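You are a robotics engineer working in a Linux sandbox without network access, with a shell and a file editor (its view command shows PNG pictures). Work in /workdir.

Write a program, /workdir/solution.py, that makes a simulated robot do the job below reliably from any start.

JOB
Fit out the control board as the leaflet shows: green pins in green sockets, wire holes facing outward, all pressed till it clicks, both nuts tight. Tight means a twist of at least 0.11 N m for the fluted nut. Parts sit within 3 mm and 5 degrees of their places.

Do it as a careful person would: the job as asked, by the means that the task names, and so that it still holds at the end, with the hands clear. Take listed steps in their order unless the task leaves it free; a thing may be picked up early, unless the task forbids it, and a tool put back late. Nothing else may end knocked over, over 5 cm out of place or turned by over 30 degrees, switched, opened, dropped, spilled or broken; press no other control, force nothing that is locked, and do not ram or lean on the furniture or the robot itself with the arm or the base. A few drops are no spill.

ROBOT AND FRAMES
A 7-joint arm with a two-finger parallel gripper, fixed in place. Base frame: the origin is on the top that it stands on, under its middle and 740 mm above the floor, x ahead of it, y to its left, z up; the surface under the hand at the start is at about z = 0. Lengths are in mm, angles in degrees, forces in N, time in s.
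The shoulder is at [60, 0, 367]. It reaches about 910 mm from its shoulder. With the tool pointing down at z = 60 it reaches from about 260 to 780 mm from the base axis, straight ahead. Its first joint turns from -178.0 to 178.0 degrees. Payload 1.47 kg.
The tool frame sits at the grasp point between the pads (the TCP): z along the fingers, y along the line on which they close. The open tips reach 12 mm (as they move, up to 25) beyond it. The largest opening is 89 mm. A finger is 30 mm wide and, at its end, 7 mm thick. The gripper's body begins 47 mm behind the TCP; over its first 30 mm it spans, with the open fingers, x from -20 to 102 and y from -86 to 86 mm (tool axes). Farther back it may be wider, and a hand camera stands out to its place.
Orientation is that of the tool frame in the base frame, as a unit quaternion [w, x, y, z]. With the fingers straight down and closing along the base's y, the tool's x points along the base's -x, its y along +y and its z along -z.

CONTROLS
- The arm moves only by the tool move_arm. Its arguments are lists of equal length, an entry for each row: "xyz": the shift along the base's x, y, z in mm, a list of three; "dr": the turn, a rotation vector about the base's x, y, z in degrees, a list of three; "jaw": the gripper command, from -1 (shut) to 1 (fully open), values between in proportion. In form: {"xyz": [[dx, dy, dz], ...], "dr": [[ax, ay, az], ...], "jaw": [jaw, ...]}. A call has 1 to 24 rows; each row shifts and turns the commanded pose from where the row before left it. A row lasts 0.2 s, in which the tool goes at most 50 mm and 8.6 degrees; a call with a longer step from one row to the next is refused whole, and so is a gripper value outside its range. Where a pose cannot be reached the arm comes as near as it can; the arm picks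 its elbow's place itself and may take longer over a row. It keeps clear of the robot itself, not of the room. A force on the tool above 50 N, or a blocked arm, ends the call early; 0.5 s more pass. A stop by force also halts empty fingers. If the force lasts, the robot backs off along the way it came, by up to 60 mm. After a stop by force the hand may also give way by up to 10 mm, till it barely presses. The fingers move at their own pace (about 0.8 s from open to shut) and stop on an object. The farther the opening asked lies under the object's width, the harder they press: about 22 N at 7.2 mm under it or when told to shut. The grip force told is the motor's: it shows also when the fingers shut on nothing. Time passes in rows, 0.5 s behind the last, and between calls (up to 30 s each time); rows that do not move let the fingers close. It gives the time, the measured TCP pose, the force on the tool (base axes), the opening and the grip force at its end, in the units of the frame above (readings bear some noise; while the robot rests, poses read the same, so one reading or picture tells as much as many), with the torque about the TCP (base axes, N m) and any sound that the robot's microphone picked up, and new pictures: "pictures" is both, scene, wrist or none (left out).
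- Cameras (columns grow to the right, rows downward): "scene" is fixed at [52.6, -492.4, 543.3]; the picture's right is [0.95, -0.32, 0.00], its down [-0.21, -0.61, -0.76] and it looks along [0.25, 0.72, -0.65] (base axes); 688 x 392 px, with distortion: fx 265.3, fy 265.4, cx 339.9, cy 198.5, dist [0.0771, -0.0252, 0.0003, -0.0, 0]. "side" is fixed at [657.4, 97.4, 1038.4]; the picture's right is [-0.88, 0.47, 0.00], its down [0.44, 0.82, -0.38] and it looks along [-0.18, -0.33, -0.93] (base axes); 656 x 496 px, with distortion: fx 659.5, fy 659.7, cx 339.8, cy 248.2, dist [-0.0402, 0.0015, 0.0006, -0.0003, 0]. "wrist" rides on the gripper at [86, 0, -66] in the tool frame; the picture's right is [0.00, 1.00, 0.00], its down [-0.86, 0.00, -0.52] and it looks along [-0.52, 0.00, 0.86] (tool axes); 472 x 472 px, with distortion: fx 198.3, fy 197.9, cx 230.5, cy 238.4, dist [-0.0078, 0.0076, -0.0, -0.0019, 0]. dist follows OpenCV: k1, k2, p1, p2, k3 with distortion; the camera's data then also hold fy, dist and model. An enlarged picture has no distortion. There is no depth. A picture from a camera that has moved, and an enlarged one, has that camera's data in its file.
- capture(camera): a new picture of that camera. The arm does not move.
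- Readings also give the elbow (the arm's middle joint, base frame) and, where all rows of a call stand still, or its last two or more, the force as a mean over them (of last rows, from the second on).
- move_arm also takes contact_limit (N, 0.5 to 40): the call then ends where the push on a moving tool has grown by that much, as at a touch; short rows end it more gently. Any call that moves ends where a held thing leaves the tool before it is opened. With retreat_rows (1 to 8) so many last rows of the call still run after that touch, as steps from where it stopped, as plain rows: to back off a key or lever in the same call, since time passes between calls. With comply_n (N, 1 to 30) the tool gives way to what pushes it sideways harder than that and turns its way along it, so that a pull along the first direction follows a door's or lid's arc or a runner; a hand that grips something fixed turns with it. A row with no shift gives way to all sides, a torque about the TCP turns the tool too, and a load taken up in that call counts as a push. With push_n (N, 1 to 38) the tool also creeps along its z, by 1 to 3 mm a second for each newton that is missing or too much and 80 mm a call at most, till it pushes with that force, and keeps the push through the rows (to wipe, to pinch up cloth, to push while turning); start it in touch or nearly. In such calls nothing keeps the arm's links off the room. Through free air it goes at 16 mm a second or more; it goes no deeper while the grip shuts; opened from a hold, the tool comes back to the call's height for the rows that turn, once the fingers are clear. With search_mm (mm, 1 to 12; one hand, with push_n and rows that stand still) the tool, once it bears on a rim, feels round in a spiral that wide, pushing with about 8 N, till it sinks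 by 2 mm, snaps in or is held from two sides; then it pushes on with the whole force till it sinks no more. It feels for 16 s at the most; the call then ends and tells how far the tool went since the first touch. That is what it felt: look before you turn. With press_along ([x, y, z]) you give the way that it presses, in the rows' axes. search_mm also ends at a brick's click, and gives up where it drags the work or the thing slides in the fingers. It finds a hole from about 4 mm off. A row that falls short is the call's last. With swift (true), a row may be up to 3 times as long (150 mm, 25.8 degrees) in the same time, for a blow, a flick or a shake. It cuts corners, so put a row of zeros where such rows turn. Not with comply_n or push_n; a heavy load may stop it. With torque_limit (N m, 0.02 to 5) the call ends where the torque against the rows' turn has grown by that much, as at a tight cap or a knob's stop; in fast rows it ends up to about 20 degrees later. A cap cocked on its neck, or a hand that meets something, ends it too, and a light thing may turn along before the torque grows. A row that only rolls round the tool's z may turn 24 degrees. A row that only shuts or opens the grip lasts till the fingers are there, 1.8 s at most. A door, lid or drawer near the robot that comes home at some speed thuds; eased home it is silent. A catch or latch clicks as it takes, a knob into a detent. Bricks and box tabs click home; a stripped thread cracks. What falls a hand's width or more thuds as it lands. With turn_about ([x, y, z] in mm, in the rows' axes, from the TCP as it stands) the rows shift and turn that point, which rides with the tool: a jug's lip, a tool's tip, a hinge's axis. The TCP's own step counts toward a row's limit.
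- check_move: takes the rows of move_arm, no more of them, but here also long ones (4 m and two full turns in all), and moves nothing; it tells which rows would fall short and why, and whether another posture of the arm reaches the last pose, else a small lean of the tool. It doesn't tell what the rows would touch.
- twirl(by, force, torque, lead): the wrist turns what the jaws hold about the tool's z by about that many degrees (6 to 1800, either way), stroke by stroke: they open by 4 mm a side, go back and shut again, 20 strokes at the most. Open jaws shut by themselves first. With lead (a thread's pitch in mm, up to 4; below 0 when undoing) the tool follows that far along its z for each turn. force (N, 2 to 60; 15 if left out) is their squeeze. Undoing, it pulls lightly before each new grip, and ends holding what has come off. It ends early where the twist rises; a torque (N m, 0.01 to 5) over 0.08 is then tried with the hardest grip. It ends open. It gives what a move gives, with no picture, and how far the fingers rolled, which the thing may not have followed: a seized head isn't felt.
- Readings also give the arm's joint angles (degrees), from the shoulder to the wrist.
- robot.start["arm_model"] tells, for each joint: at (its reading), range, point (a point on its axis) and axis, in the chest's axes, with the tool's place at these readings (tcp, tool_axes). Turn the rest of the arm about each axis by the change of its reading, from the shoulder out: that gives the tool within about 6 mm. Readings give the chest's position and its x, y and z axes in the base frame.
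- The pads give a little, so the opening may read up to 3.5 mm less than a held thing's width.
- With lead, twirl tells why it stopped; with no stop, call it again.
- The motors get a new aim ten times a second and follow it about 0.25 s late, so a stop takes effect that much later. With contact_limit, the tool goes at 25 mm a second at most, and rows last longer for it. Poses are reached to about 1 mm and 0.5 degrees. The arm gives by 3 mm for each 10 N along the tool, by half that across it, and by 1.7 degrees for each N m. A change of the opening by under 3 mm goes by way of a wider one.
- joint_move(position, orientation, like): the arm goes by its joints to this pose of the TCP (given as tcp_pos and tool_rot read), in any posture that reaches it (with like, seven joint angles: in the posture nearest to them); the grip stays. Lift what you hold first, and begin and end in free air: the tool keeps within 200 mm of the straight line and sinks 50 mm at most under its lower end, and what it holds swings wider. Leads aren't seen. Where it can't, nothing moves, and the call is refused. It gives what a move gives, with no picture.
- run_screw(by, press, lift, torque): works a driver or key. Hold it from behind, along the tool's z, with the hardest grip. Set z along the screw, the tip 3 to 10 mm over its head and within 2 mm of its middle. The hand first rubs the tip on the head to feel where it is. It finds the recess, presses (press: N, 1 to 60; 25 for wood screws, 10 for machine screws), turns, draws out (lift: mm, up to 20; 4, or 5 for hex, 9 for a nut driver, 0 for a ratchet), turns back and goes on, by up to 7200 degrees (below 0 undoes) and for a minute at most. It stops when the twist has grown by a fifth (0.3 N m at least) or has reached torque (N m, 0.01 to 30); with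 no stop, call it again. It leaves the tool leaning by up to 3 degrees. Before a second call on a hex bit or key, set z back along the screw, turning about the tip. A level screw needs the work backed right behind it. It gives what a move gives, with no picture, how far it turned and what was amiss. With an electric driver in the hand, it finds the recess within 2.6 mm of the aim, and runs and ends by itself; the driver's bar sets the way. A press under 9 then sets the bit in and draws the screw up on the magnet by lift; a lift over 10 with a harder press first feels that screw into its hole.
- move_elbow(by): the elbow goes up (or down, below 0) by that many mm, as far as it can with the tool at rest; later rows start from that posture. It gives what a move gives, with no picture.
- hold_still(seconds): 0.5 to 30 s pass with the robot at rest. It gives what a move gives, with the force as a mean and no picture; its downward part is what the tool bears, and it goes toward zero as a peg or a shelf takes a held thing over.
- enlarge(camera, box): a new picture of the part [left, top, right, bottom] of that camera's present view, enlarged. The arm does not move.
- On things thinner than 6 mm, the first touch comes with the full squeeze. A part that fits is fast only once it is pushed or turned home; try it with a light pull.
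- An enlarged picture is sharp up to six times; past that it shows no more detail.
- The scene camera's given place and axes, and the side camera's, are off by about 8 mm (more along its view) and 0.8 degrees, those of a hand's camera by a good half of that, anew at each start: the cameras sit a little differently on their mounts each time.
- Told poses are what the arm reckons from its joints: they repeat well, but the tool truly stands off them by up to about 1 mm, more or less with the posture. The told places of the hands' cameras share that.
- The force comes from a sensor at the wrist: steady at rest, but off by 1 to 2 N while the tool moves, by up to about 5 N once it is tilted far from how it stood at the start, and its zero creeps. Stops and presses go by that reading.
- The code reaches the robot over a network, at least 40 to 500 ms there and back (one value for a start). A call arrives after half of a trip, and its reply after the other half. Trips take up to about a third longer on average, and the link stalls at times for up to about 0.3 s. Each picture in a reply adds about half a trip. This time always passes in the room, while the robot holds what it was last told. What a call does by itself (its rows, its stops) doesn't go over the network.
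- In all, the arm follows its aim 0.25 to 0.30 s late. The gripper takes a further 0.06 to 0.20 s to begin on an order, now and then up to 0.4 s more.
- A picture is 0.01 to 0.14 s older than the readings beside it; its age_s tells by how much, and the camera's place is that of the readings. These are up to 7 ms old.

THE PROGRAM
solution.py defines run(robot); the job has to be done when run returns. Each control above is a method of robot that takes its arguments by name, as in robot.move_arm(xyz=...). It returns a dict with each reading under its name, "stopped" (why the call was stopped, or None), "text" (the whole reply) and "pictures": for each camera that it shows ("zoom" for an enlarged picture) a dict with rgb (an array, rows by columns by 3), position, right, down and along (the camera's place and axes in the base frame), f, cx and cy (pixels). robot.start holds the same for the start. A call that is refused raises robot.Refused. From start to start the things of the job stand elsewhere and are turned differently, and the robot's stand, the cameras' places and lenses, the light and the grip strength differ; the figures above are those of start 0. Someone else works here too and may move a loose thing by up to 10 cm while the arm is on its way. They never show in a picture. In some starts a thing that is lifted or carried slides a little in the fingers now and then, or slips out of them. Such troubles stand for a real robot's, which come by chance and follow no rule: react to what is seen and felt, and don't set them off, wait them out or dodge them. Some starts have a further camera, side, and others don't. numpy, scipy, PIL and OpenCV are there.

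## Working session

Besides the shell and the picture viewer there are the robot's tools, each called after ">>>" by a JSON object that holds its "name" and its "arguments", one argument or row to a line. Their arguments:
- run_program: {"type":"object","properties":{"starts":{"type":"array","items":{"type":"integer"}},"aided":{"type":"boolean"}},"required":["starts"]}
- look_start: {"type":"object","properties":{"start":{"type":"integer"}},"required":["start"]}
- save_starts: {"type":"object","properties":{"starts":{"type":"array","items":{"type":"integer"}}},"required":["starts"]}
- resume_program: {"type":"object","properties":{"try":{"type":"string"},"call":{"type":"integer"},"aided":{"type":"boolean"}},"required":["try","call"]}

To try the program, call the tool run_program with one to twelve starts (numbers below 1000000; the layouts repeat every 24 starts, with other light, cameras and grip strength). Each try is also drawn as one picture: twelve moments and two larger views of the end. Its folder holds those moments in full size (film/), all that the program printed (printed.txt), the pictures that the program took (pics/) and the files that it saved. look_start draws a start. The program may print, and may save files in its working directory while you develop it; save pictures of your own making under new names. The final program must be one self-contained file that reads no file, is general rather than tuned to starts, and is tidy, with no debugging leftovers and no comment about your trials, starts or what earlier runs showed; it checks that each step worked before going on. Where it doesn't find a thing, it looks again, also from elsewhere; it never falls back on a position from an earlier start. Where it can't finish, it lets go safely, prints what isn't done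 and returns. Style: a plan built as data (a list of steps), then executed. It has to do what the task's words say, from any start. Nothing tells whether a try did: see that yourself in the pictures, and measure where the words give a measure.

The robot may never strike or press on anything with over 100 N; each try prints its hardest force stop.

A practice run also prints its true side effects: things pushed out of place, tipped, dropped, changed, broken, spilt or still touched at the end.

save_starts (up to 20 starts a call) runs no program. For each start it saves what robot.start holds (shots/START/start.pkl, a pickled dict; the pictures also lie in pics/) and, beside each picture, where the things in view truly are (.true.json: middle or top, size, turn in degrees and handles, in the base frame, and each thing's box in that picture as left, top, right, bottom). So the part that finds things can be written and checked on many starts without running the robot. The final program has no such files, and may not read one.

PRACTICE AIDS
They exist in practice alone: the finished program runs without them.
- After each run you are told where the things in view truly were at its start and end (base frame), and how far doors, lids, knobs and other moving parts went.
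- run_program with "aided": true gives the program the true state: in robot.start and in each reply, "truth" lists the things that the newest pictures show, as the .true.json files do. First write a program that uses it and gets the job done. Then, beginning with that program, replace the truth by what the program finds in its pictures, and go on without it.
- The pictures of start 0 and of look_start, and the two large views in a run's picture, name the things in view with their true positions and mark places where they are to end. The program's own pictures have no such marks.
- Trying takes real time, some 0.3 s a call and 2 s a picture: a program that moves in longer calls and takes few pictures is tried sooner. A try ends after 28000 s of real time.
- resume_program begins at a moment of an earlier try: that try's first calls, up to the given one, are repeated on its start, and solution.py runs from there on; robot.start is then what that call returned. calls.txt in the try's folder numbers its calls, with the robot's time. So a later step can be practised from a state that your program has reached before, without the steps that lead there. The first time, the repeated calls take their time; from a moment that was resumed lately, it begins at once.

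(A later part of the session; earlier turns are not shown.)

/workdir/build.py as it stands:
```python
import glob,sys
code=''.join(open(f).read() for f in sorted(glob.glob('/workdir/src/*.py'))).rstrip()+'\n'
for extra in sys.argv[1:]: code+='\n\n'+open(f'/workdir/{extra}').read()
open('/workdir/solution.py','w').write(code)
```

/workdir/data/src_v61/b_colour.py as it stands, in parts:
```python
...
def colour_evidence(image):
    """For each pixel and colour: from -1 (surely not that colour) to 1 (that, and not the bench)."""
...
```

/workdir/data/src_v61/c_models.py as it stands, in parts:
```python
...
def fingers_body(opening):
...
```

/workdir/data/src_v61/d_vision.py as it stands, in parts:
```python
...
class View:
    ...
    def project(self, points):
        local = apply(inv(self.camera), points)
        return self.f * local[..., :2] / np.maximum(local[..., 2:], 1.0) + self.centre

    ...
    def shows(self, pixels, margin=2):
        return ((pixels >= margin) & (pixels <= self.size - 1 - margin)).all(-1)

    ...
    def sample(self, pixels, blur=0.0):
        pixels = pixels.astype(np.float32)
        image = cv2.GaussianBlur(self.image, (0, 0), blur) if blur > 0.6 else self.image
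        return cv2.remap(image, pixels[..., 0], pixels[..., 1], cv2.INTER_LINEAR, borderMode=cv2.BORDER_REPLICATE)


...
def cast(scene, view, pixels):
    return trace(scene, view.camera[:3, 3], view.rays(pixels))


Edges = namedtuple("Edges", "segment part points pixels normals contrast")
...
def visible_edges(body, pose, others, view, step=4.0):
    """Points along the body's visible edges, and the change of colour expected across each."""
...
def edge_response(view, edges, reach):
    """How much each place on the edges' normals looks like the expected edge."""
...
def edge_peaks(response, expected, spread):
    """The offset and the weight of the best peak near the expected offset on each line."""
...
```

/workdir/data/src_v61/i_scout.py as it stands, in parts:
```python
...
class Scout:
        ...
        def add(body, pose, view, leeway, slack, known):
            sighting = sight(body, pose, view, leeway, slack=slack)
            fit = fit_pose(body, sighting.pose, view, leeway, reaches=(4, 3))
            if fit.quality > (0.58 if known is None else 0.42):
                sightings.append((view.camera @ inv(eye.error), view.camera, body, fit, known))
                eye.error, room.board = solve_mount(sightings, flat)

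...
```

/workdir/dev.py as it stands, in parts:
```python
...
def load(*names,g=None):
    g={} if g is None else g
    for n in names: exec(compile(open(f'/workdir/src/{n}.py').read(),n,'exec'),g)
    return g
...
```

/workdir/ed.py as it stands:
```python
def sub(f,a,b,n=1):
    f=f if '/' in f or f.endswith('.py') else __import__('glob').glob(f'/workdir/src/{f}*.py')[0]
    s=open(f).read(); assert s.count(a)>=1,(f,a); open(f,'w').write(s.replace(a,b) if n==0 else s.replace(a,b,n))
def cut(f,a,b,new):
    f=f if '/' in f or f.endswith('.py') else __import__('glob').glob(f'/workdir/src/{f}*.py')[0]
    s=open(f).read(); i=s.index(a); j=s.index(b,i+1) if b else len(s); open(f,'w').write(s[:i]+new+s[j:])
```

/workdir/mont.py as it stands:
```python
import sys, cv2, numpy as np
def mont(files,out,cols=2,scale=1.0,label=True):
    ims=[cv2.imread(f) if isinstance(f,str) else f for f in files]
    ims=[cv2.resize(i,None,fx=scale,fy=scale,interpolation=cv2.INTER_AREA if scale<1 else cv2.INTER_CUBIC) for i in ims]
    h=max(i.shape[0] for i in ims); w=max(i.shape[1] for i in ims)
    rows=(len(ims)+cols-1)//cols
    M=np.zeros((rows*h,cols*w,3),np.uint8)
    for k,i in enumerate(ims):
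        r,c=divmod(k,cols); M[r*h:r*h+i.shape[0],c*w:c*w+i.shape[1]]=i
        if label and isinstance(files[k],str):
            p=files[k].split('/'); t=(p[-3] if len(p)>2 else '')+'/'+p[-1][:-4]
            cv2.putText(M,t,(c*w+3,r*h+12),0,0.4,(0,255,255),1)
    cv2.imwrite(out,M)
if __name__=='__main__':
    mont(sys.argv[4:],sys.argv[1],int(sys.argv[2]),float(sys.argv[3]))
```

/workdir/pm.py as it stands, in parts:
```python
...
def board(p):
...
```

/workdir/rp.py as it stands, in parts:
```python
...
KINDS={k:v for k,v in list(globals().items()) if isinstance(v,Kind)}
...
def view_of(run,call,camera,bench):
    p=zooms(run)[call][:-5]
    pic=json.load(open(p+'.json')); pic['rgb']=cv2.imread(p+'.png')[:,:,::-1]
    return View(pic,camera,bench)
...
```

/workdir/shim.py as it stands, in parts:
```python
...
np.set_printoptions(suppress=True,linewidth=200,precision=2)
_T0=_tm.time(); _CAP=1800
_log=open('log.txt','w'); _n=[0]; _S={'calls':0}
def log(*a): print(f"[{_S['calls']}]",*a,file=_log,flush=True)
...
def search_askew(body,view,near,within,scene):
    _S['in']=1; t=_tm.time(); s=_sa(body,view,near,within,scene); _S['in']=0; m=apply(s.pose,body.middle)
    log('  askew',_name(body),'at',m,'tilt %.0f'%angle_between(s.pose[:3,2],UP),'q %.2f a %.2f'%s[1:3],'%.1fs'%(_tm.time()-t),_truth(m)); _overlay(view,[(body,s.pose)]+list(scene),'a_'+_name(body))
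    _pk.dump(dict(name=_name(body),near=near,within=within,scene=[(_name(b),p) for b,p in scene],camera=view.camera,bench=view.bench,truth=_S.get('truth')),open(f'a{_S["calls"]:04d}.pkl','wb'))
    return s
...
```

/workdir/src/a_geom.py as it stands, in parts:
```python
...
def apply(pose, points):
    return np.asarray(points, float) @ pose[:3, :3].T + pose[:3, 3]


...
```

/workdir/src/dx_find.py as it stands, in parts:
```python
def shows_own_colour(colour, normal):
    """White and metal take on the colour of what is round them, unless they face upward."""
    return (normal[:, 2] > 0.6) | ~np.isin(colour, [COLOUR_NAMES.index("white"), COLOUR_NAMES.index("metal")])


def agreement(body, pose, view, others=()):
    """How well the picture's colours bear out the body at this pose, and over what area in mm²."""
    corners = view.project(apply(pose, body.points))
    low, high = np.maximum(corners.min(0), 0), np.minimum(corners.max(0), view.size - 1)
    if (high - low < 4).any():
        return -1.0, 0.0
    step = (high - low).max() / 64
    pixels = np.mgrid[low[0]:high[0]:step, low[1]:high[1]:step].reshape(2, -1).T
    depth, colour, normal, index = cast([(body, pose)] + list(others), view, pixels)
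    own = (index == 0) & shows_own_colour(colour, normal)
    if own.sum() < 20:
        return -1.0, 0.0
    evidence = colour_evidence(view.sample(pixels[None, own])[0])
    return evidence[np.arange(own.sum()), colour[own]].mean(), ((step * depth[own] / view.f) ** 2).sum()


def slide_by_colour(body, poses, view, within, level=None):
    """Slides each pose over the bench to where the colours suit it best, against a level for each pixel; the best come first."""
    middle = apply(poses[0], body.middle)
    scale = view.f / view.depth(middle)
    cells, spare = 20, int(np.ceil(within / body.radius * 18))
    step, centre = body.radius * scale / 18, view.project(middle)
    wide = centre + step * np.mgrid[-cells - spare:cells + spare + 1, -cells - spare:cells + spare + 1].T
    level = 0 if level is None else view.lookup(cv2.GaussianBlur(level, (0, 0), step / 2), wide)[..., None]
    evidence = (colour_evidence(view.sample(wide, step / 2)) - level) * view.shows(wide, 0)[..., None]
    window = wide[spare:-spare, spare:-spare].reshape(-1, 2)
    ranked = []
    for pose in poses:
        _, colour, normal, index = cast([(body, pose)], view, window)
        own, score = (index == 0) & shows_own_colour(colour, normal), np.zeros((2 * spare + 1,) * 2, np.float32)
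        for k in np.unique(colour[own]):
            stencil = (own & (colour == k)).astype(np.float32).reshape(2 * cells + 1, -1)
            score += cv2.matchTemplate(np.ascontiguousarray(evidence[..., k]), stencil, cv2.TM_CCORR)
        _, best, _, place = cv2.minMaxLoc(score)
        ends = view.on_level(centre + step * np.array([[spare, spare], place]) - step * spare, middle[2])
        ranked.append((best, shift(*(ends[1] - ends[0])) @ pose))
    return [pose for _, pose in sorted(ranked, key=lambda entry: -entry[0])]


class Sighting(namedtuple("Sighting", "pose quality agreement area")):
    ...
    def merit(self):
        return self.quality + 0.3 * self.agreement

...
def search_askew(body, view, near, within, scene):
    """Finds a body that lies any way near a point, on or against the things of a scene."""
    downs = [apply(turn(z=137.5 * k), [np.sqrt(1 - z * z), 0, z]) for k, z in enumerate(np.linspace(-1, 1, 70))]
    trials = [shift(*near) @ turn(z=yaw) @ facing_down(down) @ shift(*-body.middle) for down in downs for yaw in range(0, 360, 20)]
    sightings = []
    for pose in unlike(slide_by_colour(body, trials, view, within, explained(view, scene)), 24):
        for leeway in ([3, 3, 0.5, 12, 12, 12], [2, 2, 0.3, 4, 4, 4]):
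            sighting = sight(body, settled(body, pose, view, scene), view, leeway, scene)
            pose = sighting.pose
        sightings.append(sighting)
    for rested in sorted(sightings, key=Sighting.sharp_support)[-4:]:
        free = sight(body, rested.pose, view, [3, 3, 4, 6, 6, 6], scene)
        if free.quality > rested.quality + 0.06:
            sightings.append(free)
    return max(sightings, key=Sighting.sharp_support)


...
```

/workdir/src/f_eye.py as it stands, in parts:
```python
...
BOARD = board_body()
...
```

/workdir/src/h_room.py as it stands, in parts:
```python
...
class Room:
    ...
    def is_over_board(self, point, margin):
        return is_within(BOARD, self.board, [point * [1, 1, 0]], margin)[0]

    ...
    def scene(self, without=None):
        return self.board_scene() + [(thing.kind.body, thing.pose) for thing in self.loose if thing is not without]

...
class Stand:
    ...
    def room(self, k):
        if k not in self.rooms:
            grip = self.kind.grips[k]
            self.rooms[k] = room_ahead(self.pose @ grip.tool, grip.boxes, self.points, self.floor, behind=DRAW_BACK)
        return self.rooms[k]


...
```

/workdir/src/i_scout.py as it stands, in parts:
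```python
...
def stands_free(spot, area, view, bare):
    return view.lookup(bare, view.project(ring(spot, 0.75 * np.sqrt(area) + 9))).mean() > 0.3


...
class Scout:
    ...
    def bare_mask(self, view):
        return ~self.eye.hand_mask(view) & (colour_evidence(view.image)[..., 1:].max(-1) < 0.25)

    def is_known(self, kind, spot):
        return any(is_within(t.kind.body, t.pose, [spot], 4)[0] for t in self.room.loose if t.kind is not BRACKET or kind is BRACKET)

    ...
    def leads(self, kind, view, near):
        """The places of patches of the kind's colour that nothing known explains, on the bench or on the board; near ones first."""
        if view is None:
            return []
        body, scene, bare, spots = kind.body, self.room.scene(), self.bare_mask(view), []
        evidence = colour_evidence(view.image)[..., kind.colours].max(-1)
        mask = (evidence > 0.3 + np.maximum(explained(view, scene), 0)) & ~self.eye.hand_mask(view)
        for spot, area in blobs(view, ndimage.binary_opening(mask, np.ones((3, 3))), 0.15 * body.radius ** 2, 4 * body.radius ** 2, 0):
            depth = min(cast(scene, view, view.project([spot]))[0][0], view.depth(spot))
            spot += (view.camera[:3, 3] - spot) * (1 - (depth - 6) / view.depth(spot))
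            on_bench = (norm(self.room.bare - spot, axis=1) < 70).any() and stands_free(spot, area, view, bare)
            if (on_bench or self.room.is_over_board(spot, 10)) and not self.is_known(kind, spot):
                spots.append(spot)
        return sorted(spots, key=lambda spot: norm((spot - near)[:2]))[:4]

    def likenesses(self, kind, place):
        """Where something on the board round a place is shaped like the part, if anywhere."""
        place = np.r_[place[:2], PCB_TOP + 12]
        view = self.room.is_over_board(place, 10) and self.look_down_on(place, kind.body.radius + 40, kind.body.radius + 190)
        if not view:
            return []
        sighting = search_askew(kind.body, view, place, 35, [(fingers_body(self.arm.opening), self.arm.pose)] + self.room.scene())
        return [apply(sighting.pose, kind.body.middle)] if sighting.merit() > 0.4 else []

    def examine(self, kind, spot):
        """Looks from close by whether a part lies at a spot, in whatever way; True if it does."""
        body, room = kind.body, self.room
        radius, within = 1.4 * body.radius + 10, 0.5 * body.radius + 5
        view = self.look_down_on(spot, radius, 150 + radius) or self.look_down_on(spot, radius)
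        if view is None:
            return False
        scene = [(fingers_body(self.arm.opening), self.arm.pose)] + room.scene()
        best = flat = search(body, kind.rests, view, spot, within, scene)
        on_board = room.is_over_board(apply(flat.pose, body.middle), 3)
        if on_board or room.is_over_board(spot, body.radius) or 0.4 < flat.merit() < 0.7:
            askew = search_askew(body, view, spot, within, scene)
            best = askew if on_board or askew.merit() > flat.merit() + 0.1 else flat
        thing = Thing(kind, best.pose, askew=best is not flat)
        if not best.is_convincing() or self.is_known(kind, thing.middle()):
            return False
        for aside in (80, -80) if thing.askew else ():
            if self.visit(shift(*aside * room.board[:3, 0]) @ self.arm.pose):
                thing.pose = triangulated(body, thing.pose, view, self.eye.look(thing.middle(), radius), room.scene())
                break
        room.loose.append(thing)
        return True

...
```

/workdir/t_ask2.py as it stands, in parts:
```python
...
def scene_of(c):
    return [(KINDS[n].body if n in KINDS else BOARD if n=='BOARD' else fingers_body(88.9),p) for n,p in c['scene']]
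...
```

```bash
cd /workdir && cat src/h_room.py; cat t_steps.py t_x.py steps.txt
```

```text
# ---------------------------------------------------------------- what stands on the bench, and ways past it

LIFT, DRAW_BACK = 20.0, 70.0
LEAST_AREA = 11


def is_within(body, pose, points, margin):
    local = apply(inv(pose), points)
    return ((local > body.low - margin) & (local < body.high + margin)).all(1)


class Thing:
    """A loose part and its pose.

    askew: it rests on something unforeseen, so that its pose is only roughly known.
    tries: how often it has been tried to make it fast there. has_clicked: it was heard to click there.
    """

    def __init__(self, kind, pose, askew=False, has_clicked=False):
        self.kind, self.pose, self.askew, self.tries, self.has_clicked = kind, pose, askew, 0, has_clicked

    def middle(self):
        return apply(self.pose, self.kind.body.middle)


class Room:
    """All that is known to take up space: the board, the parts, tall furniture and low clutter."""

    def __init__(self, kinematics):
        self.kinematics, self.board, self.loose, self.fitted = kinematics, None, [], []
        self.clutter, self.bare = np.zeros((0, 3)), np.zeros((0, 3))
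        self.set_tall(np.zeros((0, 3)))

    def set_tall(self, points):
        column = [apply(turn(z=a), [55, 0, z]) + self.kinematics.foot for a in range(0, 360, 20) for z in range(120, 440, 20)]
        self.tall = np.r_[points, column]
        self.tall_tree = KDTree(self.tall)

    def is_over_board(self, point, margin):
        return is_within(BOARD, self.board, [point * [1, 1, 0]], margin)[0]

    def is_on_board(self, thing):
        return self.is_over_board(thing.middle(), 3)

    def move_board(self, pose):
        for thing in filter(self.is_on_board, self.loose):
            thing.pose = pose @ inv(self.board) @ thing.pose
        self.board = pose

    def accept(self, step, thing):
        self.loose.remove(thing)
        self.fitted.append(step)

    def doubt(self, step):
        """Counts a step's clicked part as loose again, and gives it."""
        self.fitted.remove(step)
        self.loose.append(Thing(step.kind, self.board @ step.seat, has_clicked=True))
        return self.loose[-1]

    def board_scene(self):
        return [] if self.board is None else [(BOARD, self.board)] + [(step.kind.body, self.board @ step.seat) for step in self.fitted]

    def scene(self, without=None):
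        return self.board_scene() + [(thing.kind.body, thing.pose) for thing in self.loose if thing is not without]

    def obstacles(self, without=None):
        fixed = [with_margin(apply(pose, body.outline), 0.8) for body, pose in self.board_scene()]
        loose = [with_margin(apply(t.pose, t.kind.body.outline), 2.5) for t in self.loose if t is not without]
        return np.concatenate(fixed + loose + [with_margin(self.clutter, 1.5), with_margin(self.tall, 11)])

    def spare_spots(self, without=None):
        """A few roomy places within easy reach, where a part can be set down."""
        reach = norm((self.bare - self.kinematics.foot)[:, :2], axis=1)
        places = self.bare[(reach > 380) & (reach < 590)]
        if not len(places):
            return []
        space = KDTree(self.obstacles(without)[:, :2]).query(places[:, :2])[0]
        merit = np.minimum(space, 90) - 0.05 * norm(places - self.board[:3, 3], axis=1)
        spots = []
        for k in np.argsort(-merit):
            if space[k] > 35 and len(spots) < 3 and all(norm(places[k] - spot) > 70 for spot in spots):
                spots.append(places[k] * [1, 1, 0])
        return spots

    def perches(self, kind):
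        """The tops of the fitted terminal blocks, if this kind of part is laid on them."""
        return [self.board @ step.seat @ shift(z=step.kind.body.high[2] - BENCH_TOP) for step in self.fitted
                if kind.perches and step.kind in (GREEN_TERMINAL, ORANGE_TERMINAL)]

    def is_in_view(self, place, tool):
        return self.tall_tree.query(np.linspace(place, apply(tool, CAMERA_PLACE), 25))[0].min() > 13

    def clearance(self, joints):
        """By how many mm the arm's links keep farther off the bench, tall things and its own column than they must."""
        points = self.kinematics.forward(joints)[1]
        links = np.concatenate([np.linspace(points[a], points[b], 8) for a, b in ((3, 4), (5, 6))])
        wrist = points[4] - self.kinematics.foot
        return min(links[:, 2].min() - 75, self.tall_tree.query(links)[0].min() - 68, max(norm(wrist[:2]) - 185, wrist[2] - 450))

    def posture(self, *tools, spare=0.0):
        """Joint angles for the last pose, if the arm reaches all of them in turn and stays clear."""
        joints = None
        for tool in tools:
            joints = self.kinematics.solve(tool) if joints is None else self.kinematics.refine(tool, joints)
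            if joints is None or self.clearance(joints) < spare:
                return None
        return joints

    def way_is_clear(self, start, end, boxes, points, extra):
        """Whether hand and arm stay clear while the joints turn evenly; midway by an extra margin."""
        ends = np.array([self.kinematics.forward(joints)[0][:3, 3] for joints in (start, end)])
        least = min(self.clearance(start), 0) - 2
        for joints in np.linspace(start, end, int(np.abs(end - start).max() / 3) + 3)[1:-1]:
            tool = self.kinematics.forward(joints)[0]
            margin = min(extra, 0.2 * norm(ends - tool[:3, 3], axis=1).min()) - 0.5
            if room_ahead(tool, boxes, points + [0, 0, 0, margin], 15, np.zeros(1))[0] < 0 or self.clearance(joints) < least:
                return False
        return True


def hover_over(tool):
    return shift(z=LIFT) @ tool @ shift(z=-DRAW_BACK)


def is_like(tool, others):
    return any(norm((tool - other)[:3, 3]) < 25 and np.trace(tool[:3, :3].T @ other[:3, :3]) > 2.9 for other in others)


class Stand:
    """A pose that a part has or is to have, with the cost of each grip that is possible there.

    rest: its pose once it is let go there. onward: for a stand on the way, tells whether the part gets on from there.
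    """

    def __init__(self, kind, pose, rest, lean, room, points, onward):
        self.kind, self.pose, self.rest, self.points, self.onward, self.rooms = kind, pose, rest, points, onward, {}
        self.floor = min(apply(rest, kind.body.points)[:, 2].min(), room.board[2, 3] + PCB_TOP) + 0.6
        self.way = tuple(pose[2].round(1))
        tools = pose @ np.array([grip.tool for grip in kind.grips])
        leans = np.degrees(np.arccos(np.clip(-tools[:, 2, 2], -1, 1)))
        across = turn(z=heading(pose[:3, 3] - room.kinematics.foot) - 90)[:3, 0]
        costs = 0.6 * (leans / 30) ** 2 + 0.15 * (1 + tools[:, :3, 1] @ across)
        self.costs = {k: costs[k] for k in np.flatnonzero((leans < lean + 4) & (np.abs(tools[:, 2, 1]) < 0.33))}

    def floor_room(self, k):
        return room_ahead(self.pose @ self.kind.grips[k].tool, self.kind.grips[k].boxes, self.points[:0], self.floor)

    def is_cramped(self, tool, boxes):
        """Whether the fingers would pass close beside something."""
        return room_ahead(self.pose @ tool, boxes, self.points + [0, 0, 0, 1.2], 0, np.zeros(1))[0] < -3.5

    def room(self, k):
        if k not in self.rooms:
            grip = self.kind.grips[k]
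            self.rooms[k] = room_ahead(self.pose @ grip.tool, grip.boxes, self.points, self.floor, behind=DRAW_BACK)
        return self.rooms[k]


# Carrying a part from where it is to a goal, or with no goal to a spare spot: the tool's pose in the part's frame,
# the width that is pinched, and the opening on the way in.
Carry = namedtuple("Carry", "cost tool width opening goal")


def firmest_hold(grip, room):
    """The step along x and the depth at which the pads hold most of the face, and that area."""
    pad_end = np.maximum(room, -40) + tip_reach(grip.width) - 1.4
    inside = np.minimum(15 - np.abs(grip.face[:, :1] - SIDE_STEPS), pad_end - grip.face[:, 1:])
    areas = np.clip(inside + 0.5, 0, 1).sum(0)
    best = (areas * (1 - 0.004 * np.abs(SIDE_STEPS))).argmax()
    return grip.tool @ shift(SIDE_STEPS[best], 0, room[best]), areas[best]


def rough_pinches(outline, frame):
    """Pinches that close along a frame's y on opposite spots of any shape: how well each holds, the tool's pose and the width."""
    x, y, z = apply(inv(frame), outline).T
    for side, depth in product((0, -7, 7, -11, 11, -14, 14, -17, 17), z.min() + np.array([3, 4.5, 6, 8, 10, 13])):
        inside = np.minimum(15 - np.abs(x - side), depth - z)
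        touched = y[inside > -1]
        if len(touched) and np.ptp(touched) > 4:
            low, high = touched.min(), touched.max()
            spots = [np.c_[x, z, inside][(inside > 1.5) & (np.abs(y - end) < 0.8)] for end in (low, high)]
            if all(map(len, spots)):
                gaps = np.max([a.min(0) - b.max(0) for a, b in (spots, spots[::-1])], axis=0)
                skew = norm(np.maximum(gaps[:2], 0)) / (high - low)
                hold = min(np.sqrt(min(len(spot), 8)) / 2 + min(spot[:, 2].max(), 6) / 3 - norm(spot[:, :2].mean(0)) / 15 for spot in spots)
                if skew < 0.3:
                    yield hold - 4 * skew, frame @ shift(side, (low + high) / 2, depth - tip_reach(high - low)), high - low


class Planner:
    """Chooses how to take a part to its seat: in one go, or setting it down on the way.

    firm: the mm² that the pads are to hold at the seat. shunned: poses of the tool that are not to be used.
    """

    def __init__(self, room, thing, seat, firm, shunned):
        self.room, self.kind, self.firm, self.shunned = room, thing.kind, firm, shunned
        self.points, self.spots, self.stages = room.obstacles(thing), room.spare_spots(thing), {}
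        self.start = self.stand(thing.pose)
        self.seats = [self.stand(room.board @ seat @ alike, self.kind.lean) for alike in self.kind.symmetries]

    def stand(self, pose, lean=70, onward=None, rest=None):
        return Stand(self.kind, pose, pose if rest is None else rest, lean, self.room, self.points, onward)

    def best_carry(self, start, goals, least):
        pairs = sorted((cost + goal.costs[k], n, k) for n, goal in enumerate(goals) for k, cost in start.costs.items() if k in goal.costs)
        best, limit, hopeless = None, np.inf, set()
        for cost, n, k in pairs:
            grip, goal = self.kind.grips[k], goals[n]
            if cost + 25 / len(grip.face) >= limit or k in hopeless or (k, goal.way) in hopeless:
                continue
            room = np.minimum(grip.room, start.room(k))
            if firmest_hold(grip, np.minimum(room, goal.floor_room(k)))[1] < least:
                hopeless.add((k, goal.way))
                continue
            tool, area = firmest_hold(grip, np.minimum(room, goal.room(k)))
            if area < least:
                continue
            cost += 25 / area + 0.6 * goal.is_cramped(tool, grip.boxes)
            if cost >= limit:
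                continue
            if not self.works(start, tool):
                hopeless.add(k)
            elif self.works(goal, tool) and (goal.onward is None or goal.onward()):
                best, limit = Carry(cost, tool, grip.width, grip.width + FINGER_PLAY, goal), cost - 0.1
        return best

    def works(self, stand, grip):
        tool, middle = stand.pose @ grip, apply(stand.pose, self.kind.body.middle)
        return (not is_like(tool, self.shunned) and all(self.room.is_in_view(middle, pose) for pose in (tool, hover_over(tool)))
                and self.room.posture(shift(z=-3) @ tool, hover_over(tool), spare=7) is not None)

    def stage(self, level):
        """Stands on the terminal blocks (level 0), or at the spare spots in one way of lying each: at rest, and tipped.

        Each tells whether the part gets on from there by way of lower levels.
        """
        if level not in self.stages:
            rest, (plain, tipped) = self.kind.rests[max(level - 1, 0)], self.stages.setdefault(level, ([], []))
            tips = list(tipped_poses(self.kind.body, rest)) if level else []
            for place, yaw in product([shift(*spot) for spot in self.spots] if level else self.room.perches(self.kind),
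                                      range(0, 360, 30 if level else 180)):
                place = place @ turn(z=yaw)
                onward = cache(lambda n=len(plain): self.next_carry(plain[n], level) is not None)
                plain.append(self.stand(place @ rest, onward=onward))
                tipped += [self.stand(place @ tip, onward=onward, rest=place @ rest) for tip in tips]
        return self.stages[level]

    def next_carry(self, start, levels):
        carry = self.best_carry(start, self.seats, self.firm)
        for level, tier in product(range(levels), (0, 1)):
            carry = carry or self.best_carry(start, self.stage(level)[tier], LEAST_AREA)
        return carry

    def first_carry(self):
        down = self.start.pose[2, :3]
        gaps = [min(angle_between(down, alike[:3, :3] @ rest[2, :3]) for alike in self.kind.symmetries) for rest in self.kind.rests]
        return self.next_carry(self.start, int(np.argmin(gaps)) + 2)

    def rough_carry(self):
        """Any pinch that is good enough to move the part to a spare spot, however it lies."""
        pose, body, pinches = self.start.pose, self.kind.body, []
        centre, outline = apply(pose, body.weight), apply(pose, body.outline)
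        ground = relief(self.room.board_scene(), centre - 50, centre + 50, 2.5).reshape(-1, 3)
        near = np.r_[self.points[norm(self.points[:, :3] - centre, axis=1) < 60], with_margin(ground, 0.3)]
        for yaw, roll, lean in product(range(0, 180, 10), (0, -12, 12, -25, 25), range(-60, 61, 15)):
            frame = shift(*centre) @ turn(z=yaw) @ turn(x=roll) @ turn(y=lean) @ TOOL_DOWN
            pinches += [((lean / 50) ** 2 + abs(roll) / 50 - hold, tool, width) for hold, tool, width in rough_pinches(outline, frame)]
        pinches.sort(key=lambda pinch: pinch[0])
        for play, (cost, tool, width) in product((FINGER_PLAY - 1, 3.5), pinches):
            boxes = hand_boxes(width, width + play)
            if room_ahead(tool, boxes[:6], near, 0, np.zeros(1), DRAW_BACK)[0] >= 0:
                for turned in sorted((tool, tool @ turn(z=180)), key=lambda turned: turned[:3, 0] @ (centre - self.room.kinematics.foot)):
                    if room_ahead(turned, boxes, self.points, 0, np.zeros(1), DRAW_BACK)[0] >= 0 and self.works(self.start, inv(pose) @ turned):
                        return Carry(cost, inv(pose) @ turned, width, width + play, None)
        return None


def _load(fitter,robot):
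    import glob
    for f in glob.glob('/workdir/data/w7_*.pkl'):
        w=_pk.load(open(f,'rb'))
        if np.allclose(w['start']['tcp_pos'],robot.start['tcp_pos'],atol=.3) and np.allclose(w['start']['joint angles'],robot.start['joint angles'],atol=.3): break
    else: raise SystemExit('no world')
    room=fitter.room; room.board=w['board']; room.tall=w['tall']; room.tall_tree=KDTree(room.tall); room.clutter=w['clutter']; room.bare=w['bare']
    room.loose=[Thing(globals()[n],p) for n,p in w['loose']]
    for t in room.loose:
        if t.kind is SPACER: room.clutter=room.clutter[norm((room.clutter-t.middle())[:,:2],axis=1)>40]
    fitter.eye.error=w['error']; fitter.eye.drift=w['drift']; fitter.eye.mount=w['mount']; fitter.eye.bench=w['bench']; fitter.scout.bearing=w['bearing']
    fitter.arm.move(shift(z=max(0.0, 380 - fitter.arm.pose[2, 3])) @ fitter.arm.pose)
    T=fitter.scout.station(w['bearing']+30,OUTWARD); fitter.arm.swing(room.posture(T),T)
def run(robot):
    robot=_Robot(robot); t=_tm.time(); fitter=Fitter(robot); _load(fitter,robot)
    try:
        fitter.work_through([PLAN[k] for k in eval(open('/workdir/steps.txt').read())])
    except (Trouble,Defeat) as e: print('NOT DONE',e)
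    fitter.withdraw()
    print('real %.0f'%(_tm.time()-t))
def run(robot):
    """drop harness: steps.txt = {key: (steps, [(step, mode), ...])}; mode low / hover / away"""
    robot=_Robot(robot); f=Fitter(robot); _load(f,robot); arm=f.arm; t=_tm.time()
    cfg=eval(open('/workdir/steps.txt').read()); key=int(round(robot.start['tcp_pos'][0])); steps,drops=cfg.get(key,cfg[None]); drops=list(drops)
    rng=np.random.default_rng(abs(key)+cfg.get('seed',0)); line=Fitter.line_up; seek=Scout.seek
    def line_drop(s,step,seat):
        k=PLAN.index(step); mine=[d for d in drops if d[0]==k]
        if mine:
            drops.remove(mine[0]); mode=mine[0][1]
            if mode=='low': s.feel_way(s.hold.tool_for(s.room.board@shift(z=step.rise+rng.uniform(5,30))@seat))
            if mode=='away':
                p=apply(s.room.board,[rng.uniform(-75,75),rng.uniform(-70,60),rng.uniform(100,140)]); arm.move(shift(*(p-arm.pose[:3,3]))@arm.pose)
            w=s.hold.width; arm.grip(w+6); arm.grip(w-SQUEEZE); log('DROPPED',step.name,mode,'at',_hp(s))
            if s.is_holding(): arm.grip(w+25); arm.grip(w-SQUEEZE)
        return line(s,step,seat)
    Fitter.line_up=line_drop
    try: f.work_through([PLAN[k] for k in steps])
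    except (Trouble,Defeat) as e: print('NOT DONE',e)
    f.withdraw(); print('real %.0f'%(_tm.time()-t))
{None:([],[]),
 -56:(list(range(11)),[(1,'hover'),(4,'low'),(6,'hover'),(8,'low'),(10,'low'),(10,'hover')]),
 161:([0,2,4,7,10,11,12,13,14,15,16],[(10,'hover'),(11,'hover'),(12,'low'),(13,'low'),(14,'hover'),(15,'low'),(16,'hover')])}
```

```bash
cd /workdir && cat > t_ask3.py <<'E'
"""caches askew results for positives and for convincing negatives -> data/ask3.pkl"""
from rp import *
import sys; sys.argv=['x','old']
src=open('t_ask2.py').read().split("def one")[0]; exec(src)
logq={}
for run in {c['run'] for c in C}:
    for l in open(f'runs/{run}/log.txt'):
        m=re.match(r'\[(\d+)\]\s+askew .* q ([\d.]+) a ([-\d.]+)',l)
        if m: logq[run,int(m[1])]=float(m[2])+0.3*float(m[3])
negs=[];seen=set()
for c in C:
    if not c['true'] and logq.get((c['run'],c['call']),0)>0.52:
        key=(c['run'],c['name'],tuple(np.round(c['near'][:2]/12)),round(c['within']))
        if key not in seen: seen.add(key); negs.append(c)
print(len(pos),len(negs),flush=True)
def one(c):
    view=view_of(c['run'],c['call'],c['camera'],c['bench']); s=search_askew(KINDS[c['name']].body,view,c['near'],c['within'],scene_of(c))
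    return dict(c,pose=s.pose,q=s.quality,a=s.agreement)
if __name__=='__main__':
    pickle.dump(Pool(2).map(one,pos+negs,1),open('data/ask3.pkl','wb'))
E
time OMP_NUM_THREADS=1 OPENBLAS_NUM_THREADS=1 python3 t_ask3.py
```

```text
55 14
real	4m5.555s
user	7m59.321s
sys	0m3.756s
```

```bash
cd /workdir && cat > t_ask4.py <<'E'
from rp import *
def scene_of(c):
    return [(KINDS[n].body if n in KINDS else BOARD if n=='BOARD' else fingers_body(88.9),p) for n,p in c['scene']]
def seen_through(body,pose,view,scene):
    marks=[]
    for k,(other,place) in enumerate(scene):
        if k==0: continue
        if norm(apply(place,other.middle)-apply(pose,body.middle))>other.radius+body.radius+10: continue
        edges=visible_edges(other,place,scene[:k]+scene[k+1:],view)
        if not len(edges.points): continue
        covered=np.all([cast([(body,pose)]+scene,view,edges.pixels+s*edges.normals)[3]==0 for s in (-7,7)],axis=0)
        if covered.any():
            e=Edges(*[a[covered] for a in edges])
            found,strength=edge_peaks(edge_response(view,e,7),np.zeros(covered.sum()),4.0)
            marks+=list(strength*np.exp(-0.5*(found/4)**2))
    return len(marks),np.mean(marks) if marks else 0
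def gain(body,pose,view,scene):
    corners=view.project(apply(pose,body.points)); low,high=np.maximum(corners.min(0),0),np.minimum(corners.max(0),view.size-1)
    step=(high-low).max()/64; px=np.mgrid[low[0]:high[0]:step,low[1]:high[1]:step].reshape(2,-1).T
    _,c1,n1,i1=cast([(body,pose)]+scene,view,px); _,c0,_,i0=cast(scene,view,px); c0=np.where(i0<0,0,c0)
    own=(i1==0); ev=colour_evidence(view.sample(px[None])[0]); r=np.arange(len(px))
    diff=own&(c0!=c1)&shows_own_colour(c1,n1)
    return diff.sum()/own.sum(),(ev[r,c1]-ev[r,c0])[diff].mean() if diff.any() else 0,(ev[r,c1]-ev[r,c0])[own&shows_own_colour(c1,n1)].mean()
for c in pickle.load(open('data/ask3.pkl','rb')):
    view=view_of(c['run'],c['call'],c['camera'],c['bench']); body=KINDS[c['name']].body; sc=scene_of(c); m=c['q']+0.3*c['a']
    if m<0.5: continue
    d=norm(np.array(c['true']['centre'])-apply(c['pose'],body.middle)) if c['true'] else -1
    print('POS' if c['true'] else 'NEG',c['run'],c['call'],c['name'][:10],'d %.0f m %.2f'%(d,m),'thru %d %.2f'%seen_through(body,c['pose'],view,sc),'gain %.2f %.2f %.2f'%gain(body,c['pose'],view,sc))
E
python3 t_ask4.py
```

```text
POS 024_start0 62 AXIS_DRIVE d 2 m 0.66 thru 0 0.00 gain 0.93 1.28 1.19
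POS 024_start0 85 AXIS_DRIVE d 2 m 0.96 thru 0 0.00 gain 1.00 1.60 1.60
POS 024_start0 202 EXTRUDER_D d 1 m 0.98 thru 0 0.00 gain 1.00 1.66 1.66
POS 024_start0 250 EXTRUDER_D d 1 m 0.75 thru 0 0.00 gain 1.00 1.44 1.44
POS 024_start0 275 EXTRUDER_D d 2 m 0.76 thru 0 0.00 gain 1.00 1.47 1.47
POS 024_start0 322 EXTRUDER_D d 2 m 0.82 thru 0 0.00 gain 1.00 1.47 1.47
POS 024_start0 369 EXTRUDER_D d 2 m 0.89 thru 0 0.00 gain 1.00 1.55 1.55
POS 024_start0 399 EXTRUDER_D d 5 m 0.74 thru 0 0.00 gain 1.00 1.33 1.33
POS 024_start3 142 BLUE_FUSE d 1 m 1.08 thru 0 0.00 gain 0.99 1.80 1.80
POS 024_start3 198 BLUE_FUSE d 1 m 1.05 thru 0 0.00 gain 0.99 1.81 1.81
POS 024_start3 266 BLUE_FUSE d 1 m 1.09 thru 0 0.00 gain 0.99 1.83 1.83
POS 024_start4 64 AXIS_DRIVE d 1 m 0.70 thru 0 0.00 gain 0.89 1.28 1.15
POS 024_start4 113 AXIS_DRIVE d 1 m 0.85 thru 0 0.00 gain 0.89 1.56 1.39
POS 024_start4 161 AXIS_DRIVE d 0 m 0.89 thru 0 0.00 gain 0.98 1.72 1.67
POS 024_start4 190 AXIS_DRIVE d 2 m 0.92 thru 0 0.00 gain 1.00 1.58 1.58
POS 024_start4 237 AXIS_DRIVE d 2 m 0.78 thru 0 0.00 gain 1.00 1.54 1.54
POS 024_start4 261 AXIS_DRIVE d 11 m 0.76 thru 0 0.00 gain 1.00 1.40 1.40
POS 024_start4 499 ORANGE_TER d 1 m 0.92 thru 0 0.00 gain 1.00 1.76 1.76
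POS 024_start4 629 RED_FUSE d 1 m 0.90 thru 0 0.00 gain 0.98 1.63 1.63
POS 024_start4 652 RED_FUSE d 1 m 1.10 thru 0 0.00 gain 0.99 1.86 1.86
POS 024_start4 700 RED_FUSE d 2 m 1.08 thru 0 0.00 gain 1.00 1.76 1.76
POS 024_start4 724 RED_FUSE d 1 m 0.96 thru 0 0.00 gain 0.98 1.65 1.65
POS 024_start4 748 RED_FUSE d 2 m 0.97 thru 0 0.00 gain 0.99 1.72 1.72
POS 025_start0 66 AXIS_DRIVE d 1 m 0.97 thru 0 0.00 gain 1.00 1.67 1.67
POS 025_start0 155 EXTRUDER_D d 1 m 0.99 thru 0 0.00 gain 1.00 1.57 1.57
POS 025_start0 243 GREEN_TERM d 2 m 0.90 thru 0 0.00 gain 1.00 1.97 1.97
POS 025_start3 144 BLUE_FUSE d 1 m 1.11 thru 0 0.00 gain 0.99 1.81 1.81
POS 025_start4 64 AXIS_DRIVE d 2 m 0.78 thru 0 0.00 gain 1.00 1.68 1.68
POS 025_start4 159 EXTRUDER_D d 4 m 0.98 thru 0 0.00 gain 1.00 1.42 1.42
POS 025_start4 401 EXTRUDER_D d 1 m 0.74 thru 0 0.00 gain 1.00 1.31 1.31
POS 025_start4 425 EXTRUDER_D d 1 m 0.68 thru 0 0.00 gain 1.00 1.38 1.38
POS 025_start4 766 ORANGE_TER d 2 m 0.84 thru 0 0.00 gain 1.00 1.74 1.74
POS 025_start4 916 RED_FUSE d 7 m 0.92 thru 1 0.97 gain 0.99 1.88 1.88
POS 025_start4 1115 RADIO d 1 m 0.84 thru 0 0.00 gain 0.62 0.89 0.89
POS 025_start4 1517 RADIO d 2 m 0.61 thru 0 0.00 gain 0.92 0.75 0.75
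POS 025_start4 1771 RADIO d 2 m 0.82 thru 0 0.00 gain 0.62 0.84 0.84
POS 028_start3 576 BLUE_FUSE d 1 m 0.97 thru 0 0.00 gain 0.99 1.44 1.44
POS 029_start26 667 RED_FUSE d 9 m 0.94 thru 0 0.00 gain 1.00 1.66 1.66
POS 029_start26 714 RED_FUSE d 6 m 0.88 thru 0 0.00 gain 1.00 1.57 1.57
POS 029_start26 784 RED_FUSE d 1 m 1.09 thru 163 0.15 gain 0.87 1.93 1.93
POS 029_start26 896 RED_FUSE d 1 m 0.87 thru 90 0.12 gain 0.87 1.76 1.76
POS 029_start26 918 RED_FUSE d 2 m 1.12 thru 19 0.00 gain 1.00 1.92 1.92
POS 029_start28 599 BLUE_FUSE d 4 m 1.04 thru 0 0.00 gain 1.00 1.25 1.25
POS 030_start29 586 RED_FUSE d 1 m 1.17 thru 90 0.09 gain 0.99 1.88 1.88
POS 030_start29 806 RADIO d 0 m 1.01 thru 195 0.29 gain 0.61 1.00 0.66
POS 031_start28 180 RADIO d 5 m 0.59 thru 0 0.00 gain 0.91 0.76 0.76
POS 031_start28 188 RADIO d 7 m 0.64 thru 0 0.00 gain 0.90 0.76 0.76
POS 031_start28 337 RADIO d 5 m 0.67 thru 133 0.29 gain 0.69 0.85 0.64
POS 031_start28 345 RADIO d 1 m 0.85 thru 131 0.14 gain 0.61 1.02 0.70
POS 031_start28 677 RADIO d 3 m 0.67 thru 91 0.21 gain 0.70 1.03 0.83
POS 031_start28 852 RADIO d 5 m 0.76 thru 107 0.20 gain 0.66 0.94 0.68
POS 032_start26 55 AXIS_DRIVE d 1 m 0.81 thru 96 0.52 gain 0.85 1.45 1.24
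POS 032_start26 59 AXIS_DRIVE d 2 m 0.74 thru 209 0.43 gain 0.85 1.28 1.09
NEG 025_start0 1647 RADIO d -1 m 0.58 thru 0 0.00 gain 0.75 0.61 0.61
NEG 029_start26 1163 RED_FUSE d -1 m 0.82 thru 0 0.00 gain 1.00 1.72 1.72
NEG 032_start26 234 EXTRUDER_D d -1 m 0.85 thru 153 0.91 gain 0.16 0.13 0.02
NEG 032_start26 238 EXTRUDER_D d -1 m 0.72 thru 362 0.92 gain 0.13 -0.26 -0.03
NEG 032_start26 640 GREEN_TERM d -1 m 0.88 thru 61 0.72 gain 0.21 0.40 0.08
NEG 032_start26 644 GREEN_TERM d -1 m 0.90 thru 105 0.62 gain 0.26 0.15 0.04
NEG 032_start26 666 GREEN_TERM d -1 m 0.98 thru 67 0.68 gain 0.25 0.36 0.09
NEG 032_start26 758 GREEN_TERM d -1 m 1.01 thru 58 0.65 gain 0.25 0.62 0.16
NEG 032_start26 831 GREEN_TERM d -1 m 0.99 thru 67 0.67 gain 0.26 0.27 0.07
```

```bash
cd /workdir && cp -r src data/src_v71 && cat ed.py && cat > tmp/e.py <<'E'
import sys; sys.path.insert(0,'/workdir')
from ed import *
cut('dx_find','def agreement(','def slide_by_colour(','''def patch_of(body, pose, view, others):
    """Pixels in which the body is to show, its colour in each, and their area in mm²; None if it hardly shows."""
    corners = view.project(apply(pose, body.points))
    low, high = np.maximum(corners.min(0), 0), np.minimum(corners.max(0), view.size - 1)
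    if (high - low < 4).any():
        return None
    step = (high - low).max() / 64
    pixels = np.mgrid[low[0]:high[0]:step, low[1]:high[1]:step].reshape(2, -1).T
    depth, colour, normal, index = cast([(body, pose)] + list(others), view, pixels)
    own = (index == 0) & shows_own_colour(colour, normal)
    return (pixels[own], colour[own], ((step * depth[own] / view.f) ** 2).sum()) if own.sum() >= 20 else None


def mean_evidence(view, pixels, colours):
    return colour_evidence(view.sample(pixels[None])[0])[np.arange(len(pixels)), colours].mean()


def agreement(body, pose, view, others=()):
    """How well the picture's colours bear out the body at this pose, and over what area in mm²."""
    patch = patch_of(body, pose, view, others)
    return (mean_evidence(view, *patch[:2]), patch[2]) if patch else (-1.0, 0.0)


def stands_out(body, pose, view, scene):
    """Whether the body explains the picture clearly better than the scene behind it does, such as a socket of its colour."""
    patch = patch_of(body, pose, view, scene)
    if not patch:
        return False
    _, behind, _, index = cast(scene, view, patch[0])
    return mean_evidence(view, *patch[:2]) > mean_evidence(view, patch[0], np.where(index < 0, 0, behind)) + 0.3


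''')
sub('dx_find','''            pose = sighting.pose
        sightings.append(sighting)
''','''            pose = sighting.pose
        sightings.append(sighting if stands_out(body, pose, view, scene) else sighting._replace(quality=0.0))
''')
sub('dx_find',"if free.quality > rested.quality + 0.06:","if free.quality > rested.quality + 0.06 and stands_out(body, free.pose, view, scene):")
sub('i_scout','''that nothing known explains, on the bench or on the board; near ones first."""''','''that nothing known explains: the nearest on the bench, then those on the board."""''')
sub('i_scout',"body, scene, bare, spots = kind.body, self.room.scene(), self.bare_mask(view), []","body, scene, bare, on_bench, on_board = kind.body, self.room.scene(), self.bare_mask(view), [], []")
cut('i_scout',"            on_bench = (norm(self.room.bare - spot","    def likenesses(",'''            if self.room.is_over_board(spot, 10):
                on_board.append(spot)
            elif norm(spot - near) < 110 or (norm(self.room.bare - spot, axis=1) < 70).any() and stands_free(spot, area, view, bare):
                on_bench.append(spot)
        unknown = [[spot for spot in spots if not self.is_known(kind, spot)] for spots in (on_bench, on_board)]
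        return [spot for spots in unknown for spot in sorted(spots, key=lambda spot: norm((spot - near)[:2]))[:4]]

''')
sub('i_scout',"0.4 < flat.merit() < 0.7","0.3 < flat.merit() < 0.7")
E
python3 tmp/e.py && sed -n '/def leads/,/def survey/p' src/i_scout.py && python3 - <<'E'
from rp import *
def scene_of(c):
    return [(KINDS[n].body if n in KINDS else BOARD if n=='BOARD' else fingers_body(88.9),p) for n,p in c['scene']]
for c in pickle.load(open('data/ask3.pkl','rb')):
    if c['run']=='032_start26' and c['call'] in (55,234,640,666):
        view=view_of(c['run'],c['call'],c['camera'],c['bench']); s=search_askew(KINDS[c['name']].body,view,c['near'],c['within'],scene_of(c)); print(c['call'],c['name'],s[1:])
E
```

```text
def sub(f,a,b,n=1):
    f=f if '/' in f or f.endswith('.py') else __import__('glob').glob(f'/workdir/src/{f}*.py')[0]
    s=open(f).read(); assert s.count(a)>=1,(f,a); open(f,'w').write(s.replace(a,b) if n==0 else s.replace(a,b,n))
def cut(f,a,b,new):
    f=f if '/' in f or f.endswith('.py') else __import__('glob').glob(f'/workdir/src/{f}*.py')[0]
    s=open(f).read(); i=s.index(a); j=s.index(b,i+1) if b else len(s); open(f,'w').write(s[:i]+new+s[j:])
    def leads(self, kind, view, near):
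        """The places of patches of the kind's colour that nothing known explains: the nearest on the bench, then those on the board."""
        if view is None:
            return []
        body, scene, bare, on_bench, on_board = kind.body, self.room.scene(), self.bare_mask(view), [], []
        evidence = colour_evidence(view.image)[..., kind.colours].max(-1)
        mask = (evidence > 0.3 + np.maximum(explained(view, scene), 0)) & ~self.eye.hand_mask(view)
        for spot, area in blobs(view, ndimage.binary_opening(mask, np.ones((3, 3))), 0.15 * body.radius ** 2, 4 * body.radius ** 2, 0):
            depth = min(cast(scene, view, view.project([spot]))[0][0], view.depth(spot))
            spot += (view.camera[:3, 3] - spot) * (1 - (depth - 6) / view.depth(spot))
            if self.room.is_over_board(spot, 10):
                on_board.append(spot)
            elif norm(spot - near) < 110 or (norm(self.room.bare - spot, axis=1) < 70).any() and stands_free(spot, area, view, bare):
                on_bench.append(spot)
        unknown = [[spot for spot in spots if not self.is_known(kind, spot)] for spots in (on_bench, on_board)]
        return [spot for spots in unknown for spot in sorted(spots, key=lambda spot: norm((spot - near)[:2]))[:4]]

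    def likenesses(self, kind, place):
        """Where something on the board round a place is shaped like the part, if anywhere."""
        place = np.r_[place[:2], PCB_TOP + 12]
        view = self.room.is_over_board(place, 10) and self.look_down_on(place, kind.body.radius + 40, kind.body.radius + 190)
        if not view:
            return []
        sighting = search_askew(kind.body, view, place, 35, [(fingers_body(self.arm.opening), self.arm.pose)] + self.room.scene())
        return [apply(sighting.pose, kind.body.middle)] if sighting.merit() > 0.4 else []

    def examine(self, kind, spot):
        """Looks from close by whether a part lies at a spot, in whatever way; True if it does."""
        body, room = kind.body, self.room
        radius, within = 1.4 * body.radius + 10, 0.5 * body.radius + 5
        view = self.look_down_on(spot, radius, 150 + radius) or self.look_down_on(spot, radius)
        if view is None:
            return False
        scene = [(fingers_body(self.arm.opening), self.arm.pose)] + room.scene()
        best = flat = search(body, kind.rests, view, spot, within, scene)
        on_board = room.is_over_board(apply(flat.pose, body.middle), 3)
        if on_board or room.is_over_board(spot, body.radius) or 0.3 < flat.merit() < 0.7:
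            askew = search_askew(body, view, spot, within, scene)
            best = askew if on_board or askew.merit() > flat.merit() + 0.1 else flat
        thing = Thing(kind, best.pose, askew=best is not flat)
        if not best.is_convincing() or self.is_known(kind, thing.middle()):
            return False
        for aside in (80, -80) if thing.askew else ():
            if self.visit(shift(*aside * room.board[:3, 0]) @ self.arm.pose):
                thing.pose = triangulated(body, thing.pose, view, self.eye.look(thing.middle(), radius), room.scene())
                break
        room.loose.append(thing)
        return True

    def seek(self, kind, near, aside=0):
        """Looks again for a part: round a place, on the board, from every station, then closely all over the board; True if it is found."""
        def spots():
            yield from self.likenesses(kind, near)
            yield from self.leads(kind, self.look_down_on(near, 170), near)
            yield from self.leads(kind, self.look_down_on(self.room.board[:3, 3], 130, 240), near)
            for bearing, lean in sorted(self.stations(), key=lambda place: norm(self.station(*place)[:2, 3] - near[:2])):
                yield from self.leads(kind, self.station_view(bearing + aside, lean), near)
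            tiles = apply(self.room.board, list(product((-62, 0, 62), (-58, 0, 58), [0])))
            for tile in sorted(tiles, key=lambda tile: norm(tile - near)):
                yield from self.likenesses(kind, tile + aside)

        examined = []
        for spot in spots():
            if all(norm(spot - other) > 10 for other in examined):
                examined.append(spot)
                if self.examine(kind, spot):
                    return True
        return False

    def survey(self, kinds):
55 AXIS_DRIVER (np.float64(0.6088201318468573), np.float32(0.6539819), np.float64(334.84710228771365))
234 EXTRUDER_DRIVER (0.0, np.float32(0.15741745), np.float64(226.89104693580003))
640 GREEN_TERMINAL (0.0, np.float32(0.78403085), np.float64(192.41550738107549))
666 GREEN_TERMINAL (0.0, np.float32(0.737789), np.float64(178.09745657416985))
```

```bash
cd /workdir && sed -i 's/_CAP=1800/_CAP=3000/' shim.py && python3 build.py shim.py && python3 -c "import ast;ast.parse(open('solution.py').read())"
```

```text
(no output)
```

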